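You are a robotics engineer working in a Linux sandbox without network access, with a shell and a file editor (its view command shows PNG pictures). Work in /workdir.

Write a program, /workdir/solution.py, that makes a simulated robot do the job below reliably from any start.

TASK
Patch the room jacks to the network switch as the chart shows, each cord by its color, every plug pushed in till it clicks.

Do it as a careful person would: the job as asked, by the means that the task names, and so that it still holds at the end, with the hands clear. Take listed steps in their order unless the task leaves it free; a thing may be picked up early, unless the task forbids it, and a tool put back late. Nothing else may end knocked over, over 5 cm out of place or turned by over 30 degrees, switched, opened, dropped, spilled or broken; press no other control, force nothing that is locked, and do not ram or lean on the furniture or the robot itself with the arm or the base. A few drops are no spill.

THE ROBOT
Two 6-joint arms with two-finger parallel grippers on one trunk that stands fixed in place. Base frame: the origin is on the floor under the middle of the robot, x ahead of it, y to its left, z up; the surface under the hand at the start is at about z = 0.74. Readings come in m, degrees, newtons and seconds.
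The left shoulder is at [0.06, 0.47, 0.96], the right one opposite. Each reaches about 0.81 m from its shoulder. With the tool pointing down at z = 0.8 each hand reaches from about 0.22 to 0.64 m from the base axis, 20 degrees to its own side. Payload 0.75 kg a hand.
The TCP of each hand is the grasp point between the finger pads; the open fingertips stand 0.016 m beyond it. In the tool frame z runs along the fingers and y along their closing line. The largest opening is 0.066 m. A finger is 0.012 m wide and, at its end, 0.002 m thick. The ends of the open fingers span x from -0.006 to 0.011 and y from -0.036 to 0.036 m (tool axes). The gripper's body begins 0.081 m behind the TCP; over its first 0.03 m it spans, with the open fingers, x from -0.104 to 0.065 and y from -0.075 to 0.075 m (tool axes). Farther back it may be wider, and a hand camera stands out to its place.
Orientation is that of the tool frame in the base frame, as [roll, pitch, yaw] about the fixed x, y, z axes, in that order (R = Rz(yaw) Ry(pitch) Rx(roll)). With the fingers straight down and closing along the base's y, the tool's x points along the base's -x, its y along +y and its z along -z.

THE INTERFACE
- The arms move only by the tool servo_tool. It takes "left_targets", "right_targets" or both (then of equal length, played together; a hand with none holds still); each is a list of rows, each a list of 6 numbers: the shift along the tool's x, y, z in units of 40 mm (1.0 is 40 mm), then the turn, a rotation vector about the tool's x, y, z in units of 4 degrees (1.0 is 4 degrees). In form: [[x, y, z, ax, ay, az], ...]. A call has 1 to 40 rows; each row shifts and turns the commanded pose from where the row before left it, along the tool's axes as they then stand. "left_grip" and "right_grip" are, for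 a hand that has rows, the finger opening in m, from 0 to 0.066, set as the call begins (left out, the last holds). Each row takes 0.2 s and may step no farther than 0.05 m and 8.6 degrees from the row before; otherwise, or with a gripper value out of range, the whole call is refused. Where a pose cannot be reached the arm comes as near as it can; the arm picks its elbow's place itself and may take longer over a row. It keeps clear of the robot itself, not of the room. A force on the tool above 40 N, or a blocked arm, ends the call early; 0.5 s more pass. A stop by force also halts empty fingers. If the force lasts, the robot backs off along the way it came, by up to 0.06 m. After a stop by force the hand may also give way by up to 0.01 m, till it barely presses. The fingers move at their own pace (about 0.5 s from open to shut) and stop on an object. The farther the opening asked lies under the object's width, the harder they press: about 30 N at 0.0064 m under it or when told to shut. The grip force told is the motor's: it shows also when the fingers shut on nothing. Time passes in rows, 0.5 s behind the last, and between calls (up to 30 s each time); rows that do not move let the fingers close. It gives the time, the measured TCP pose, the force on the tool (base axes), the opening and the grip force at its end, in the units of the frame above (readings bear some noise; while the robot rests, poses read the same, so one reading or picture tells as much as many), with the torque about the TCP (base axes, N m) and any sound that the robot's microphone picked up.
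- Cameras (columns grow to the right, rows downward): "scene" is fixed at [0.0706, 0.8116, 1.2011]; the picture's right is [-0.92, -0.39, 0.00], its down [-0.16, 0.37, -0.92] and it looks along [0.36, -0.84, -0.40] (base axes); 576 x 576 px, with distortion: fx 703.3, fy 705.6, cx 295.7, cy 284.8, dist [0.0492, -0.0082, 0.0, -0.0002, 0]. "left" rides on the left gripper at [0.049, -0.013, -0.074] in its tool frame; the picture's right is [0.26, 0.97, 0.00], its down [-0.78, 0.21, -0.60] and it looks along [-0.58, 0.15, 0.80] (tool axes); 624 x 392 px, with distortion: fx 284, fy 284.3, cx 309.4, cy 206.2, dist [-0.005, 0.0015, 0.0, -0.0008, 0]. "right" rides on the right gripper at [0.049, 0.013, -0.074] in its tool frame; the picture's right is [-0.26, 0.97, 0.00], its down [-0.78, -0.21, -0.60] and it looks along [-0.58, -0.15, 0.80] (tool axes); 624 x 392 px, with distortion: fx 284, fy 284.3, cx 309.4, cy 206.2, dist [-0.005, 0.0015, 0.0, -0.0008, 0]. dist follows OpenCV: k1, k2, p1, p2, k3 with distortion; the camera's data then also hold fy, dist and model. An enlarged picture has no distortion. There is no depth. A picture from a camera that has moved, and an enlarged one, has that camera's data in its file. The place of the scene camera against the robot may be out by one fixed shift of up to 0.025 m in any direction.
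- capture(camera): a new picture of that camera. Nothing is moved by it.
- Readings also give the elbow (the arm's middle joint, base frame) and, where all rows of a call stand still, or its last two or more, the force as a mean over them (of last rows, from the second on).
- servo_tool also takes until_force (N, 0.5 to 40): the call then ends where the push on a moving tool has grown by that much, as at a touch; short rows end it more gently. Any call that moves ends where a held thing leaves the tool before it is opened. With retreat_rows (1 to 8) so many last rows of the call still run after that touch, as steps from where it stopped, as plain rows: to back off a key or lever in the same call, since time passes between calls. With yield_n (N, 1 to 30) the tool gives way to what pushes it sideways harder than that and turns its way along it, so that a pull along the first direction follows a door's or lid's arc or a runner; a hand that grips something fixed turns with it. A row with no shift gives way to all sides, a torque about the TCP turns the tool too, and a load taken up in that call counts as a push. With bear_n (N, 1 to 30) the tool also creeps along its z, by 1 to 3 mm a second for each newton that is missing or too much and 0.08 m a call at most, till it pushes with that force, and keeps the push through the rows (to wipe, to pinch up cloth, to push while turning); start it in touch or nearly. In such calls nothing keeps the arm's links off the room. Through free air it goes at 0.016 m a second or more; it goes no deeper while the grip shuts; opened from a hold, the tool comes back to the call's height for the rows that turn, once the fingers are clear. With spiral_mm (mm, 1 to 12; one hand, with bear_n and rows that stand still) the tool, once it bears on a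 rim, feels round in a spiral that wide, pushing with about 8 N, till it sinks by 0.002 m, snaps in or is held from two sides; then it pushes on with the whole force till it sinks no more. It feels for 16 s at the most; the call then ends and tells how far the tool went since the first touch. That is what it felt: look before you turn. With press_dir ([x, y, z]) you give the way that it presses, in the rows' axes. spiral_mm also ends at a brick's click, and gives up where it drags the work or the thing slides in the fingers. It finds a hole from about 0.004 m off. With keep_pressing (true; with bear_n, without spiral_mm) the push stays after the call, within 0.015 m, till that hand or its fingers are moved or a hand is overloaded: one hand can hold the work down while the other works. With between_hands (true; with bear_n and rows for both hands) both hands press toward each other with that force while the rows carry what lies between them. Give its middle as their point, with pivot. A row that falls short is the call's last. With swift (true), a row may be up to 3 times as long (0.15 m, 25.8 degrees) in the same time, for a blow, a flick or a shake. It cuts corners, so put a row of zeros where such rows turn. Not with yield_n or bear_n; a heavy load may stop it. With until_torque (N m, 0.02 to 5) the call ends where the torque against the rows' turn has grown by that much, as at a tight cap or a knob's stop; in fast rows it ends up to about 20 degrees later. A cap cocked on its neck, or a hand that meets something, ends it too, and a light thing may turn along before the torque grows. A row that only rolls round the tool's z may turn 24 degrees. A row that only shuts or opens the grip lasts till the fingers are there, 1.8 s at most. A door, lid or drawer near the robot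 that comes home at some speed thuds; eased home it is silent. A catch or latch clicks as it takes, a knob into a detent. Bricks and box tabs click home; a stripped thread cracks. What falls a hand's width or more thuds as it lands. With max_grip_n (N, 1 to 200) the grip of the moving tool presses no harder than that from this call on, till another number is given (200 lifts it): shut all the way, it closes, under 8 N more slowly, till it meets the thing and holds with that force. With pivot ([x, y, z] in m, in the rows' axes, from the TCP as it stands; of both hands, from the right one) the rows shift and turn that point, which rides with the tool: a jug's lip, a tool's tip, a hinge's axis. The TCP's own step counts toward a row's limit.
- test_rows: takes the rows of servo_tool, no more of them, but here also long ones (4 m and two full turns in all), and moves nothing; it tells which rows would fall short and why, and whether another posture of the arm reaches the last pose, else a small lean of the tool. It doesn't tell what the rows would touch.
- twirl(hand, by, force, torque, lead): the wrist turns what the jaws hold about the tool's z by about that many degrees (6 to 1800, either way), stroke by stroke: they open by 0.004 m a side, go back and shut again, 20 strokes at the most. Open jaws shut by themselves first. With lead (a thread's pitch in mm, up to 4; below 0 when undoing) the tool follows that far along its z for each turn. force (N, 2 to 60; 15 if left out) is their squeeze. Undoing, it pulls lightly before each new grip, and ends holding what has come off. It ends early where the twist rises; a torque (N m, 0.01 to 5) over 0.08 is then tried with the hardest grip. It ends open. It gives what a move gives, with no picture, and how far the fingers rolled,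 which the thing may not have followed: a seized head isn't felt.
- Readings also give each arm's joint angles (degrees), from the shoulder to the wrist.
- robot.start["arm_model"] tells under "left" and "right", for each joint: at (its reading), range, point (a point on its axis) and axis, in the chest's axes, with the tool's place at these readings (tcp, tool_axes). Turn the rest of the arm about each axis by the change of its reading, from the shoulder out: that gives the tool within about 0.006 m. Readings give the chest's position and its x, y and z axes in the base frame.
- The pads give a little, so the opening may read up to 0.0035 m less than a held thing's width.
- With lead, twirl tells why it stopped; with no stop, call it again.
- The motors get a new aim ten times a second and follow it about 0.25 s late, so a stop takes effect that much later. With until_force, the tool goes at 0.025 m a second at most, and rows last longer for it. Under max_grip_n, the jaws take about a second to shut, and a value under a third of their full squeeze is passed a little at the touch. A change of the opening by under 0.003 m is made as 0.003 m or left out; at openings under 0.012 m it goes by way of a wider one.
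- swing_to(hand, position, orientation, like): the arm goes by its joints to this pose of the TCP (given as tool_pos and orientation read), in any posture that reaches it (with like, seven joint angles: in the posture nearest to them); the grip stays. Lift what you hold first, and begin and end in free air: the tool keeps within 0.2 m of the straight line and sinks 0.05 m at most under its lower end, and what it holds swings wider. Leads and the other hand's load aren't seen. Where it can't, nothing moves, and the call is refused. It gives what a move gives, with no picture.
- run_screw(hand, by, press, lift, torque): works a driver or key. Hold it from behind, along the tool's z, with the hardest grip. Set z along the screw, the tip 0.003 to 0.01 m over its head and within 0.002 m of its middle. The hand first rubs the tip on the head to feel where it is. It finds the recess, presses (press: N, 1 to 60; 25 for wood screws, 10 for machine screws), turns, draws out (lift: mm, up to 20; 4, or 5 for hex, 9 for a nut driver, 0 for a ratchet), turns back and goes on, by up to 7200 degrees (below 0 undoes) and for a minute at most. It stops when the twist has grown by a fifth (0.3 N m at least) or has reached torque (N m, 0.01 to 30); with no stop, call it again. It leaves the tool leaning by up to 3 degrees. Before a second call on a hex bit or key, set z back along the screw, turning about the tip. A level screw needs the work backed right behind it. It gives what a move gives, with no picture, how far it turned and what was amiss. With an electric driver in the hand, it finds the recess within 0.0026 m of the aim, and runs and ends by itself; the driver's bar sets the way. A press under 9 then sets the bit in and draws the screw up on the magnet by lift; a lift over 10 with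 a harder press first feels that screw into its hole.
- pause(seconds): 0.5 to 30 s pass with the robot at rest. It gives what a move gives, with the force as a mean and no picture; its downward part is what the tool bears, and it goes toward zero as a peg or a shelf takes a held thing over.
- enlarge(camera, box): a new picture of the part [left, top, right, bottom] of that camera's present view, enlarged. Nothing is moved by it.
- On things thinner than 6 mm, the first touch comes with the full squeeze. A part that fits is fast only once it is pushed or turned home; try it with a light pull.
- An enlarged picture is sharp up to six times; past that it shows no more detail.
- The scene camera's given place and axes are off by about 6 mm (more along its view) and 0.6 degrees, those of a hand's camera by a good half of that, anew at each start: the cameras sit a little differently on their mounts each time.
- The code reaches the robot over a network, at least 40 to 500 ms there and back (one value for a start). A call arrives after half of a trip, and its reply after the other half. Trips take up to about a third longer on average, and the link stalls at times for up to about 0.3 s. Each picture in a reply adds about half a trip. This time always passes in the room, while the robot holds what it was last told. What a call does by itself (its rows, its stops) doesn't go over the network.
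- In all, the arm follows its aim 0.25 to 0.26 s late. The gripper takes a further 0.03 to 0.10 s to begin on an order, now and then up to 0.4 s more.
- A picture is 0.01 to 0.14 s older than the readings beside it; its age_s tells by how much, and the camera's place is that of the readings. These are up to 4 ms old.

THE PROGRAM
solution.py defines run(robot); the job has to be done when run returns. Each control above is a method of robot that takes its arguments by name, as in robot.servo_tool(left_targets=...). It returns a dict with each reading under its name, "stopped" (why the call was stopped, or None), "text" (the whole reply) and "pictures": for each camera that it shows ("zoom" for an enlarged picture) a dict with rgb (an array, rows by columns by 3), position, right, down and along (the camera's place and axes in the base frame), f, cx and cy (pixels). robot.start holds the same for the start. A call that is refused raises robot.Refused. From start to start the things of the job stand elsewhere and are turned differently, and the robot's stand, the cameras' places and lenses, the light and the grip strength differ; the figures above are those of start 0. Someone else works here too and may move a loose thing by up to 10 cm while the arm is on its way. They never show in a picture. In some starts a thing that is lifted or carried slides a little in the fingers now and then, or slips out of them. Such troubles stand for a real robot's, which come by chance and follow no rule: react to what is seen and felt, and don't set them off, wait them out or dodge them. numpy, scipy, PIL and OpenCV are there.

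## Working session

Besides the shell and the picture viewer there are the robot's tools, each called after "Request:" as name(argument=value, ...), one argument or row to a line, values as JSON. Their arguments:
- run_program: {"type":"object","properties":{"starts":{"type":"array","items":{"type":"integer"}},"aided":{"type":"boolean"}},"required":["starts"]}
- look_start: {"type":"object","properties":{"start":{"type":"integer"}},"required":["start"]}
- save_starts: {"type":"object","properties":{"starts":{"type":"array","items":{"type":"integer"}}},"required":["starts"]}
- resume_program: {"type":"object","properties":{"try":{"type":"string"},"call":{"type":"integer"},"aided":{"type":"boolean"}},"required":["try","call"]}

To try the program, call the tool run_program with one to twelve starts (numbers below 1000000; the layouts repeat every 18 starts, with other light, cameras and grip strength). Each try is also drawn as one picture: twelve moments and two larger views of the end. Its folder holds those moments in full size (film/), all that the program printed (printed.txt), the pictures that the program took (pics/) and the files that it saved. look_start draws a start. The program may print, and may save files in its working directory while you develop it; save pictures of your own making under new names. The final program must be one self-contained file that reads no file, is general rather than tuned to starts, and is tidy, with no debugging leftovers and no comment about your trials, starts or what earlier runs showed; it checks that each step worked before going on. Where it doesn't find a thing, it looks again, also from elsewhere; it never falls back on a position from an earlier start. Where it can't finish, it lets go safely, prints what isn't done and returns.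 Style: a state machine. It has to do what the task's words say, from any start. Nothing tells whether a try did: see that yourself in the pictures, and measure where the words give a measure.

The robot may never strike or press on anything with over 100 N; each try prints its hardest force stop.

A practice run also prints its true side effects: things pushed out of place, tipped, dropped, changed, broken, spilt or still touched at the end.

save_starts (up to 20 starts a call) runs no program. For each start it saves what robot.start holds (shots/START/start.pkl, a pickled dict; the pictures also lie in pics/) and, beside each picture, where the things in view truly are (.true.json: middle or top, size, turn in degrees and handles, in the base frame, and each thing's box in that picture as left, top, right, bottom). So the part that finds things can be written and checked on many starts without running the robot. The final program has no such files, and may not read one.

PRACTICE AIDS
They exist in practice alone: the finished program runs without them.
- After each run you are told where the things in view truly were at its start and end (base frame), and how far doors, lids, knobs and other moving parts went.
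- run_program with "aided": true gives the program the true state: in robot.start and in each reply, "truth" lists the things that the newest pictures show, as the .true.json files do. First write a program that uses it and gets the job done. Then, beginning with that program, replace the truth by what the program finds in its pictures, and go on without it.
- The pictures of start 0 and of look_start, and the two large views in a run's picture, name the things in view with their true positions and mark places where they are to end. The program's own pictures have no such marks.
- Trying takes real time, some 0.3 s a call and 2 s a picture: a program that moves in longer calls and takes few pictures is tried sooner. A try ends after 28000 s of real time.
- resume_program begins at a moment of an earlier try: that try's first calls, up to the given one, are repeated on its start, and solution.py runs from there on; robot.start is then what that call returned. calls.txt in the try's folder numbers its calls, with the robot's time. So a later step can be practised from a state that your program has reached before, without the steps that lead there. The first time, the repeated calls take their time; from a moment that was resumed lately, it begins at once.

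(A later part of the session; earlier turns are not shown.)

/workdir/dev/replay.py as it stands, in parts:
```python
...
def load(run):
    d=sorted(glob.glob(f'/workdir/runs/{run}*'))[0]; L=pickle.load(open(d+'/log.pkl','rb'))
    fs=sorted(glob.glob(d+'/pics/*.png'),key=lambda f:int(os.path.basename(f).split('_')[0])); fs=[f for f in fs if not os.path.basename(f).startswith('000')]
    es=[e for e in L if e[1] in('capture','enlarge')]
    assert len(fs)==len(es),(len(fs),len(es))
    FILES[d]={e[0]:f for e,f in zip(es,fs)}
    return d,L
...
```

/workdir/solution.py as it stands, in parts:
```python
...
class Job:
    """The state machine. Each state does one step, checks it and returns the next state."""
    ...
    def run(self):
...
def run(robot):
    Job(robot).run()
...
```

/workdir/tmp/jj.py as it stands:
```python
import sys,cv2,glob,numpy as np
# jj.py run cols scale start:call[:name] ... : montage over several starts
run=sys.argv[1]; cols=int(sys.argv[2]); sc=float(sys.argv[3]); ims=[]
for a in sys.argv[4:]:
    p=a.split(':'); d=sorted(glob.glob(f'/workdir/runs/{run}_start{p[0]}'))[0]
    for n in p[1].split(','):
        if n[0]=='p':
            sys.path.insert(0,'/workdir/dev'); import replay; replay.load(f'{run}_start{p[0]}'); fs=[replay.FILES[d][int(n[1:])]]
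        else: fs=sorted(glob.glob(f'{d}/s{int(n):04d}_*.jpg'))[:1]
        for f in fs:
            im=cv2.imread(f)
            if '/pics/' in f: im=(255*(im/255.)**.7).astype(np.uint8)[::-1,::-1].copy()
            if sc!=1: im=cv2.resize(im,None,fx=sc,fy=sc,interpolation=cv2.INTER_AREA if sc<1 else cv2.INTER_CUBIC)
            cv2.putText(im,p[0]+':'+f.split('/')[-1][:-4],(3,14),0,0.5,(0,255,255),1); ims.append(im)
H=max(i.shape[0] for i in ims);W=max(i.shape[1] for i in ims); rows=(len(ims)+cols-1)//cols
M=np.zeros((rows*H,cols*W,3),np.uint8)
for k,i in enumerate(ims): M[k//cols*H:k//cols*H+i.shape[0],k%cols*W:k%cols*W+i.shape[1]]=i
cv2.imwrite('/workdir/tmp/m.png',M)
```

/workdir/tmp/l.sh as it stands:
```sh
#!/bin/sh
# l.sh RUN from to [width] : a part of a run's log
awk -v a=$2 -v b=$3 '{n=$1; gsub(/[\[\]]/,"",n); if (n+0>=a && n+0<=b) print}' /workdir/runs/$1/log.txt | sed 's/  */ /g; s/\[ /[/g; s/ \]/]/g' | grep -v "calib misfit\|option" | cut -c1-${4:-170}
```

View /workdir/tmp/m.png

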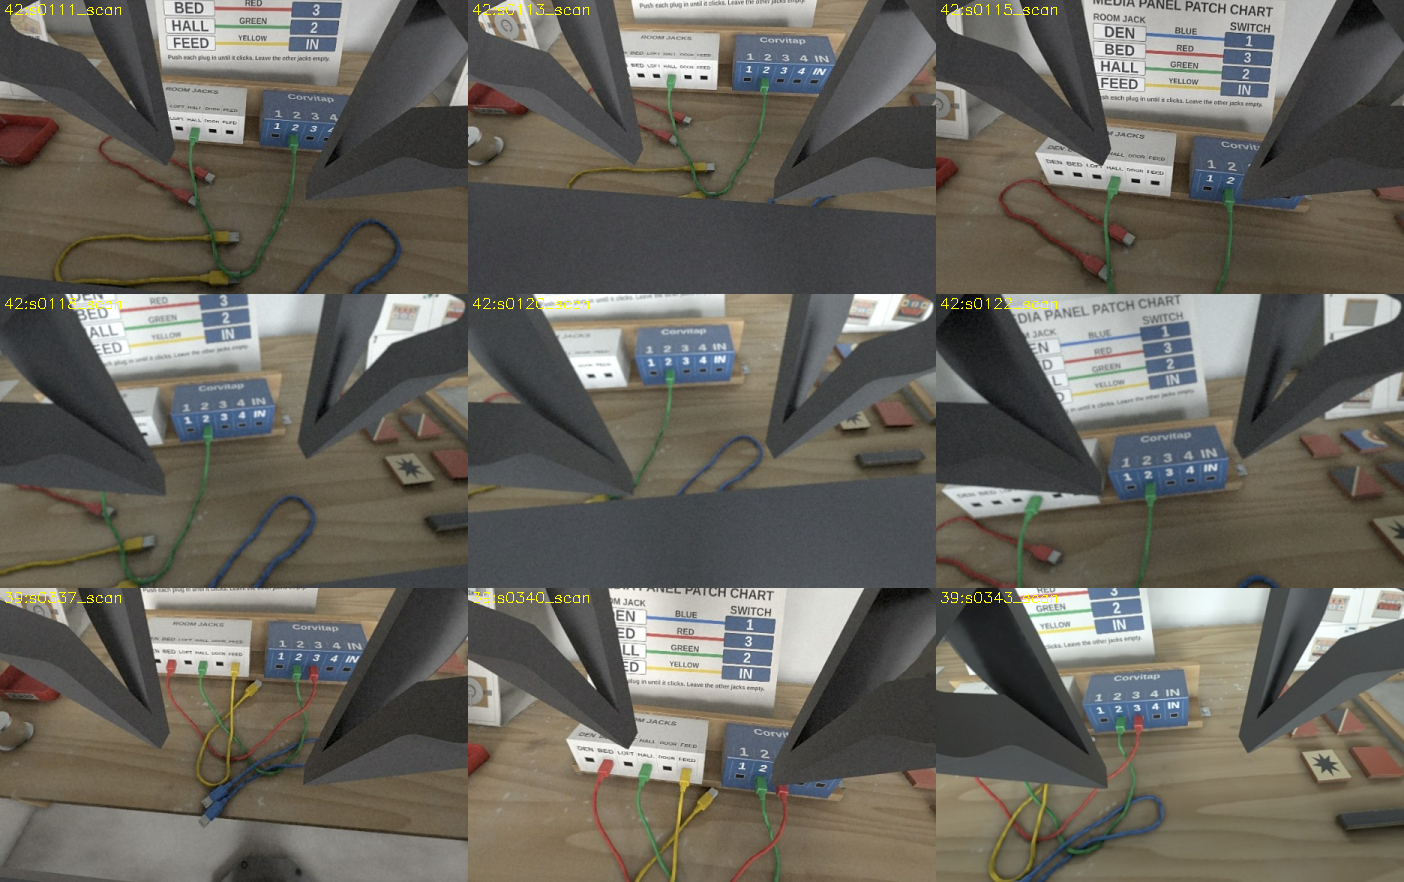

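```bash
cd /workdir && grep -c "pop" runs/027*/log.txt; grep -n "pop" runs/027*/log.txt | cut -c1-200; tmp/l.sh 027_start43 74 82 150;  tmp/l.sh 027_start43 522 527 250; python3 - <<'EOF'
import pickle
L=pickle.load(open('/workdir/runs/027_start43/log.pkl','rb'))
for e in L:
    if e[1]!='keep' and 'heard' in e[3]['text']: print(e[0],e[1],[l for l in e[3]['text'].splitlines() if 'heard' in l])
EOF
```

```text
runs/027_start34/log.txt:0
runs/027_start35/log.txt:0
runs/027_start36/log.txt:0
runs/027_start37/log.txt:0
runs/027_start38/log.txt:0
runs/027_start39/log.txt:0
runs/027_start40/log.txt:0
runs/027_start41/log.txt:0
runs/027_start42/log.txt:0
runs/027_start43/log.txt:0
runs/027_start44/log.txt:0
runs/027_start45/log.txt:0
[74] jack [1.6 -0. -0.4 -0. 0.4 -0.] 0.71 1.0 26
[74] STATE enter
[75] travel left miss [-0.8 -0.4 1.3] lag [-0.12 -0.26 0.13 -0.04 0.03 -0.02] [-2. 3. -0.]
[75] tip in [0.3 -0.4 1.3 -0.1 -0.1 -0.] [-2. 3. -0.] False
[76] tip circle [5.4 -0.9 0.9 -0. -0.2 -0.2] [-8. 6. 4.] False
[76] STATE push
[77] tip 7 N [6.3 -0.9 0.8 -0.2 0. -0.] [-20. 10. 7.] False
[78] !! ['heard: snap']
[78] tip 11 N [9.7 -0.9 1. -0.2 -0.1 -0.] [-20. 10. 5.] True
[78] STATE release
[81] travel left miss [1.2 -1.1 1.6] lag [0.04 -0.08 -0.18 0.08 -0.06 0.08] [1. -2. -1.]
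[81] STATE survey
[82] travel left miss [-0.4 0.3 -1.] lag [0.02 -0.02 0.28 0.26 -0.38 -0.37] [-0. 0. -1.]
[522] travel left miss [0.3 -0.8 0.4] lag [-0.04 -0.19 0.23 0.2 -0.49 -0.16] [3. -4. -3.]
[522] landed [0.3 -0.7 -0.6 0.5 0.1 0.] [3. -4.1 -2.6]
[523] closed 0.0129 [0.1 -0.9 -0.6 0.5 0.1 0.] [2.16 -2.51 -0.42]
[523] STATE lift
[524] travel left miss [1.5 2.1 -2.3] lag [0.09 0.26 0.23 0.65 -0.24 -0.31] [5. -6. -3.]
[524] STATE carry
[525] held [3. 0.3 -4.6 0. 13.7 -1.8] 0.53 0.014883772358197515
[526] !! ['stopped in row 13 (left hand): the force on the tool passed its limit at 41 N (the readings are from after the stop); the commanded pose is now the measured one']
[526] SETBACK carry the left arm's move was cut short
[526] STATE recover
[526] STATE lay_back
78 servo_tool ['heard: snap']
114 servo_tool ['heard: snap']
200 servo_tool ['heard: snap']
238 servo_tool ['heard: snap']
317 servo_tool ['heard: snap']
351 servo_tool ['heard: snap']
590 servo_tool ['heard: snap']
```

```bash
cd /workdir && ls runs/027_start43/ | grep -v "sight\|held" | tr '\n' ' ' | sed 's/s0//g; s/.jpg//g' | cut -c1-2500 | tr ' ' '\n' | awk -F_ '$1>490' | tr '\n' ' '; python3 - <<'EOF'
import pickle
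L=pickle.load(open('/workdir/runs/027_start43/log.pkl','rb'))
for e in L:
    if e[1]!='keep' and e[0] in (526,): print(e[3]['text'])
EOF
python3 tmp/jj.py 027 3 0.75 43:506,509,525,534,535,562,563,593,594
```

```text
calls.txt film film.png log.pkl log.txt pics printed.txt 494_scan 495_plug 499_scan 500_plug 504_scan 506_scan 507_plug 511_scan 512_plug 515_way 536_scan 537_plug 538_plug 542_scan 543_plug 546_way 564_scan 565_plug 566_plug 569_way 582_jack 585_jack 596_scan 597_plug 600_way 615_scan 616_plug 619_way 634_scan 635_plug 638_way 651_scan 652_plug 655_way 670_scan 671_plug 674_way 689_scan 690_plug 693_way 708_scan 709_plug 712_way 727_scan 728_plug solution.py t: 892.7
left_tool_pos: [0.3382, 0.2872, 0.8378]
left_orientation: [-175.8, 33.1, -174.9]
left_contact_force: [-3.7, -0.2, -2.8]
left_torque: [-0.21, 0.07, -0.25]
left_grip_width: 0.0129
left_grasp_force: 32.5
left_joint angles: [46.5, 4.0, 0.0, 142.7, -71.1, 23.7, 114.7]
left_elbow: [0.115, 0.412, 1.255]
right_tool_pos: [0.2936, -0.444, 1.019]
right_orientation: [176.8, 0.6, 179.5]
right_contact_force: [-0.7, -0.4, -0.5]
right_torque: [0.0, 0.0, 0.0]
right_grip_width: 0.0657
right_grasp_force: 0.0
right_joint angles: [3.7, -23.5, 0.0, 121.3, 3.2, 81.5, 3.7]
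right_elbow: [-0.005, -0.474, 1.2591]
left joints allow a turn about the tool's z of: [290.0, -60.0]
chest position: [-0.0, -0.0001, 0.9598]
chest axes: [[1.0, 0.0001, -0.0001], [-0.0001, 1.0, 0.0002], [0.0001, -0.0002, 1.0]]
stops so far: 1, the hardest at 41 N
stopped in row 13 (left hand): the force on the tool passed its limit at 41 N (the readings are from after the stop); the commanded pose is now the measured one
```

View /workdir/tmp/m.png

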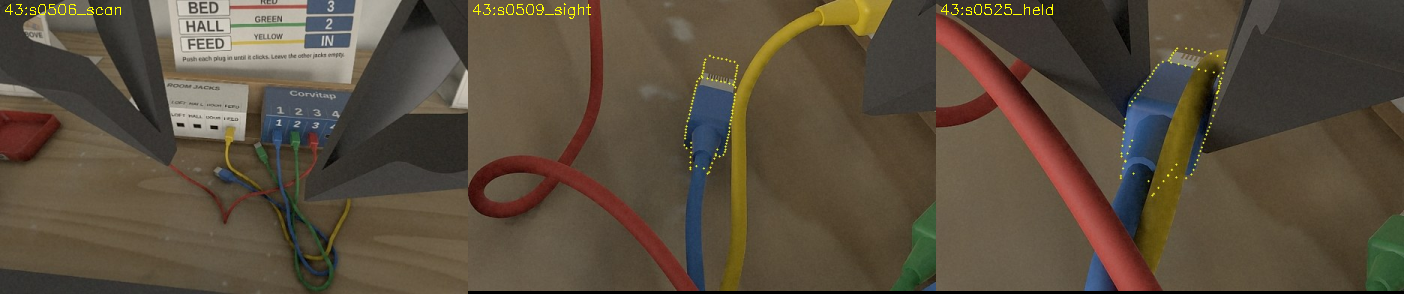

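```bash
cd /workdir && mkdir -p tmp/corpus && cat > tmp/corpus.py <<'EOF'
# corpus.py RUN_startS : replays a run with its own solution.py and keeps the state at every picture
import sys,pickle,glob,os,cv2,numpy as np,importlib.util
d=glob.glob('/workdir/runs/'+sys.argv[1])[0]; L=[e for e in pickle.load(open(d+'/log.pkl','rb')) if e[1]!='keep']
spec=importlib.util.spec_from_file_location('old',d+'/solution.py'); M=importlib.util.module_from_spec(spec); sys.modules['old']=M; spec.loader.exec_module(M)
fs=sorted(glob.glob(d+'/pics/*.png'),key=lambda f:int(os.path.basename(f).split('_')[0])); fs=[f for f in fs if not os.path.basename(f).startswith('000')]
F={e[0]:f for e,f in zip([e for e in L if e[1] in('capture','enlarge')],fs)}
out={}
class Done(BaseException): pass
class R:
    class Refused(Exception): pass
    def __init__(s):
        s.n=0; s.start=dict(L[0][3]); s.start['pictures']={c:dict(L[0][3]['pictures'][c],rgb=cv2.imread(f'{d}/pics/000_{c}.png')[...,::-1].copy()) for c in('left','right')}
    def __getattr__(s,name):
        def call(**k):
            s.n+=1
            if s.n>=len(L): raise Done
            n,nm,kk,r=L[s.n]
            if nm!=name: print('diverged',n,nm,name); raise Done
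            r=dict(r)
            if n in F:
                r['pictures']={c:dict(p,rgb=cv2.imread(F[n])[...,::-1].copy()) for c,p in r['pictures'].items()}
                j=job; a=j.arm; fr=sys._getframe(); names=[]
                while fr: names.append(fr.f_code.co_name); fr=fr.f_back
                p=j.plan
                out[n]=dict(file=F[n],cam={k:v for k,v in list(r['pictures'].values())[0].items() if k!='rgb'},names=names[1:5],arm=a.name,tool=a.pose,mount=a.mount,opening=a.opening,cast=a.cast,errors=a.errors,joints=a.joints,
                    panel=j.calibration and j.panel,filled=j.table and dict(j.table.filled),plugs=j.table and [tuple(q) for q in j.table.plugs],seen=j.seen,held=j.held,jack=j.jack,
                    plan=p and dict(plug=tuple(p.plug),jack=p.jack,grasp=tuple(p.grasp),resting=p.resting))
            else: r['pictures']={}
            return r
        return call
job=M.Job(R())
try: job.run()
except Done: pass
pickle.dump(out,open('/workdir/tmp/corpus/'+sys.argv[1]+'.pkl','wb')); print(sys.argv[1],len(out),job.robot.n,len(L))
EOF
(ls runs | grep ^027 | OMP_NUM_THREADS=1 OPENBLAS_NUM_THREADS=1 xargs -P 2 -n 1 python3 tmp/corpus.py > tmp/corpus.log 2>&1 &) ; sleep 45; cat tmp/corpus.log
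```

```text
(no output)
```

```bash
cd /workdir && cat tmp/corpus.log; cat dev/dbg.py | head -40
```

```text
Not done: yellow in jack 11 from the left
027_start34 213 499 500
All plugs are in.
027_start35 253 628 629
Not done: yellow in jack 11 from the left
027_start37 173 490 491
import sys; sys.path.insert(0,'/workdir/dev')
from main import *; import pickle,time
np.set_printoptions(precision=2,suppress=True,linewidth=170)
def vec(T): return to_vector(T)/spread(1,1)
def rpy(T): return np.r_[T[:3,3]*1000,Rotation.from_matrix(T[:3,:3]).as_euler('xyz',degrees=True)]
def toolof(r,h): return frame(r[h+'_tool_pos'],*r[h+'_orientation'])
def draw(v,items,gamma=0.7,mask=False):
    im=(255*(v.rgb[...,::-1]/255.)**gamma).astype(np.uint8).copy()
    if mask: im[v.clear<.5,0]=120
    for P,col in items:
        for p in v.project(P): cv2.circle(im,tuple(p.round().astype(int)),1 if v.focal>500 else 0,col,-1)
    return im[::-1,::-1].copy()
def mont(ims,cols=3,out='/workdir/tmp/m.png',scale=1):
    if scale!=1: ims=[cv2.resize(i,None,fx=scale,fy=scale,interpolation=cv2.INTER_AREA) for i in ims]
    H=max(i.shape[0] for i in ims);W=max(i.shape[1] for i in ims); rows=(len(ims)+cols-1)//cols
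    M=np.zeros((rows*H,cols*W,3),np.uint8)
    for k,i in enumerate(ims): M[k//cols*H:k//cols*H+i.shape[0],k%cols*W:k%cols*W+i.shape[1]]=i
    cv2.imwrite(out,M)
```

```bash
cd /workdir; ls; ls src dev tmp | head -150; cat build.sh; cat tmp/corpus.log; wc -l src/*
```

```text
build.sh
dev
old
pics
runs
shots
solution.py
src
start0
tmp
dev:
__pycache__
b1.py
base.py
dbg.py
e1.py
e10.py
e11.py
e12.py
e2.py
e3.py
e4.py
e5.py
e6.py
e7.py
e8.py
e9.py
geo.py
header.py
job.py
kin.py
lib3.py
main.py
plugfit0.py
reach.py
replay.py

src:
10_geometry.py
20_view.py
30_arm.py
40_plan.py
50_job.py

tmp:
D.pkl
a.png
b.png
ba.pkl
c.png
corpus
corpus.log
corpus.py
f.py
j.py
jj.py
k.py
keep22
l.sh
m.png
m.py
m1.png
o1.txt
o2.txt
p1.py
p2.py
p3.py
p4.py
p5.py
s.sh
scenes0.png
scenes1.png
scenes2.png
t1.py
t10.py
t11.py
t12.py
t13.py
t14.py
t15.py
t2.py
t20.py
t21.py
t3.py
t4.py
t5.py
t6.py
t7.py
t8.py
t9.py
u1.py
u2.py
u3.py
u4.py
u5.py
u6.py
v1.py
v2.py
v3.py
w1.py
w2.py
w3.py
w4.py
x1.py
x2.py
x3.py
#!/bin/sh
# build.sh [footer]: with a footer a logging build, without one the final program
cd /workdir; cat dev/header.py src/*.py > dev/main.py
if [ -n "$1" ]; then cat dev/main.py $1 > solution.py; else cat src/*.py | grep -v '#D$' > solution.py; fi
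Not done: yellow in jack 11 from the left
027_start34 213 499 500
All plugs are in.
027_start35 253 628 629
Not done: yellow in jack 11 from the left
027_start37 173 490 491
  157 src/10_geometry.py
  664 src/20_view.py
  266 src/30_arm.py
  339 src/40_plan.py
  509 src/50_job.py
 1935 total
```

```bash
cd /workdir; cat src/10_geometry.py
```

```text
import copy
import itertools
from collections import namedtuple

import cv2
import numpy as np
from scipy.ndimage import gaussian_filter1d
from scipy.spatial.transform import Rotation

MM = 0.001
DEG = np.pi / 180
TABLE_Z = 0.74
COLOURS = ("blue", "red", "green", "yellow")

# Panel frame: origin on the front faces, midway along the row of jacks; x into the jacks, z up.
ROOM_JACKS = 175 * MM - 30 * MM * np.arange(6)
SWITCH_JACKS = -55 * MM - 30 * MM * np.arange(5)
JACK_Y = np.concatenate([ROOM_JACKS, SWITCH_JACKS])
JACK_HALF = np.array([6.5, 4.53]) * MM
JACK_Z = TABLE_Z + 50 * MM
ALL_JACKS = range(len(JACK_Y))
BOX_BOTTOM, BOX_TOP, BOX_DEPTH, BOX_MARGIN = -30.3 * MM, 39.5 * MM, 75 * MM, 23 * MM
PLATE = np.array([[-10 * MM, -210 * MM, TABLE_Z - JACK_Z], [85 * MM, 210 * MM, BOX_BOTTOM]])
SEATED_DEPTH = 11.8 * MM

# Plug frame: origin where the nose meets the boot; x toward the tip, z toward the contacts.
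NOSE = np.array([[0, -6.02, -4.23], [13.17, 6.02, 4.23]]) * MM
BOOT = np.array([[-23.8, -7.0, -6.38], [0, 7.0, 6.38]]) * MM
CONE = np.array([[-36.4, -4.2, -4.2], [-23.8, 4.2, 4.2]]) * MM
CONE_RADII, CORD_RADIUS = np.array([2.87, 4.76]) * MM, 2.3 * MM
NOSE_ROUNDING, BOOT_ROUNDING = 0.54 * MM, 1.96 * MM
CONTACT_X, CONTACT_Y = np.array([8.92, 12.76]) * MM, np.linspace(-3.54, 3.54, 8) * MM

PLUG_BODY = np.array([[CONE[0, 0], *BOOT[0, 1:]], [NOSE[1, 0], *BOOT[1, 1:]]])
LYING_Z = TABLE_Z + BOOT[1, 2]
CORD_SPAN = 0.31

# A finger in tool axes, y counted outward from its pad.
TIP_FRONT = np.array([0, -0.1, 16]) * MM
TIP_BACK = np.array([9.6, -0.1, 16]) * MM
BETWEEN_TIPS = (TIP_FRONT + TIP_BACK) / 2 * [1, 0, 1]
FINGER_RIDGE = np.array([-16, 4.4, -30]) * MM
FINGER_ROOT = np.array([-20, 6, -48]) * MM
FINGER_PARTS = (
    np.array([[0, -0.1, 16], [9.8, -0.1, 16], [10.2, 2.5, 16], [0, 2.5, 16], [-16, 4.4, -30],
              [20, 5.4, -30], [21, 24, -28], [-16, 24, -28]]) * MM,
    np.array([[-16, 4.4, -30], [20, 5.4, -30], [21, 33, -24], [-16, 33, -24], [-20, 6, -62],
              [20, 8.4, -62], [20, 52, -62], [-20, 52, -62], [20, 46, -34], [-20, 46, -34]]) * MM,
)


# ---------------------------------------------------------------- frames

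def frame(position=(0, 0, 0), roll=0.0, pitch=0.0, yaw=0.0):
    """A 4 x 4 pose from a position and fixed-axis angles in degrees."""
    pose = np.eye(4)
    pose[:3, :3] = Rotation.from_euler("xyz", [roll, pitch, yaw], degrees=True).as_matrix()
    pose[:3, 3] = position
    return pose


def from_vector(vector):
    pose = np.eye(4)
    pose[:3, :3] = Rotation.from_rotvec(vector[3:]).as_matrix()
    pose[:3, 3] = vector[:3]
    return pose


def to_vector(pose):
    return np.concatenate([pose[:3, 3], Rotation.from_matrix(pose[:3, :3]).as_rotvec()])


def inverse(pose):
    result = np.eye(4)
    result[:3, :3] = pose[:3, :3].T
    result[:3, 3] = -pose[:3, :3].T @ pose[:3, 3]
    return result


def apply(pose, points):
    return np.asarray(points) @ pose[:3, :3].T + pose[:3, 3]


def shifted(pose, shift):
    result = pose.copy()
    result[:3, 3] += shift
    return result


def unit(vectors):
    return vectors / (np.linalg.norm(vectors, axis=-1, keepdims=True) + 1e-12)


def heading(pose):
    return np.arctan2(pose[1, 0], pose[0, 0]) / DEG


def roll_of(pose):
    return np.arctan2(pose[2, 1], pose[2, 2]) / DEG


def wrap(degrees):
    return (degrees + 180) % 360 - 180


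def ramp(values, low, high):
    return np.clip((values - low) / (high - low), 0, 1)


def grid(*axes):
    return np.stack(np.meshgrid(*axes, indexing="ij"), -1).reshape(-1, len(axes))


def corners(box):
    return grid(*np.asarray(box).T)


def slopes(function, place):
    """The function's derivatives by each coordinate of the place, one a row."""
    here = function(place)
    return np.array([(function(place + 1e-5 * axis) - here) / 1e-5 for axis in np.eye(len(place))])


def spread(shift_mm, turn_degrees):
    """Standard deviations of a pose: three shifts, then three turns."""
    return np.concatenate([np.ones(3) * shift_mm * MM, np.ones(3) * turn_degrees * DEG])


def behind_box(eye, points, box):
    """Which points the box hides from the eye."""
    sight = points - eye + 1e-12
    near, far = (box[0] - eye) / sight, (box[1] - eye) / sight
    enter, leave = np.minimum(near, far).max(-1), np.maximum(near, far).min(-1)
    return (enter < leave) & (enter < 0.997) & (leave > 0)


def distance_to_box(points, box):
    """Each point's distance from the box; below 0 inside of it."""
    beyond = abs(points - box.mean(0)) - (box[1] - box[0]) / 2
    return np.linalg.norm(np.maximum(beyond, 0), axis=-1) + np.minimum(beyond.max(-1), 0)


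def distance(first, second):
    return np.linalg.norm(first[:3, 3] - second[:3, 3])


def camera_pose(picture):
    u, _, v = np.linalg.svd(np.column_stack([picture["right"], picture["down"], picture["along"]]))
    pose = np.eye(4)
    pose[:3, :3], pose[:3, 3] = u @ v, picture["position"]
    return pose


def finger_points(points, side, opening):
    return (points + [0, opening / 2, 0]) * [1, side, 1]
```

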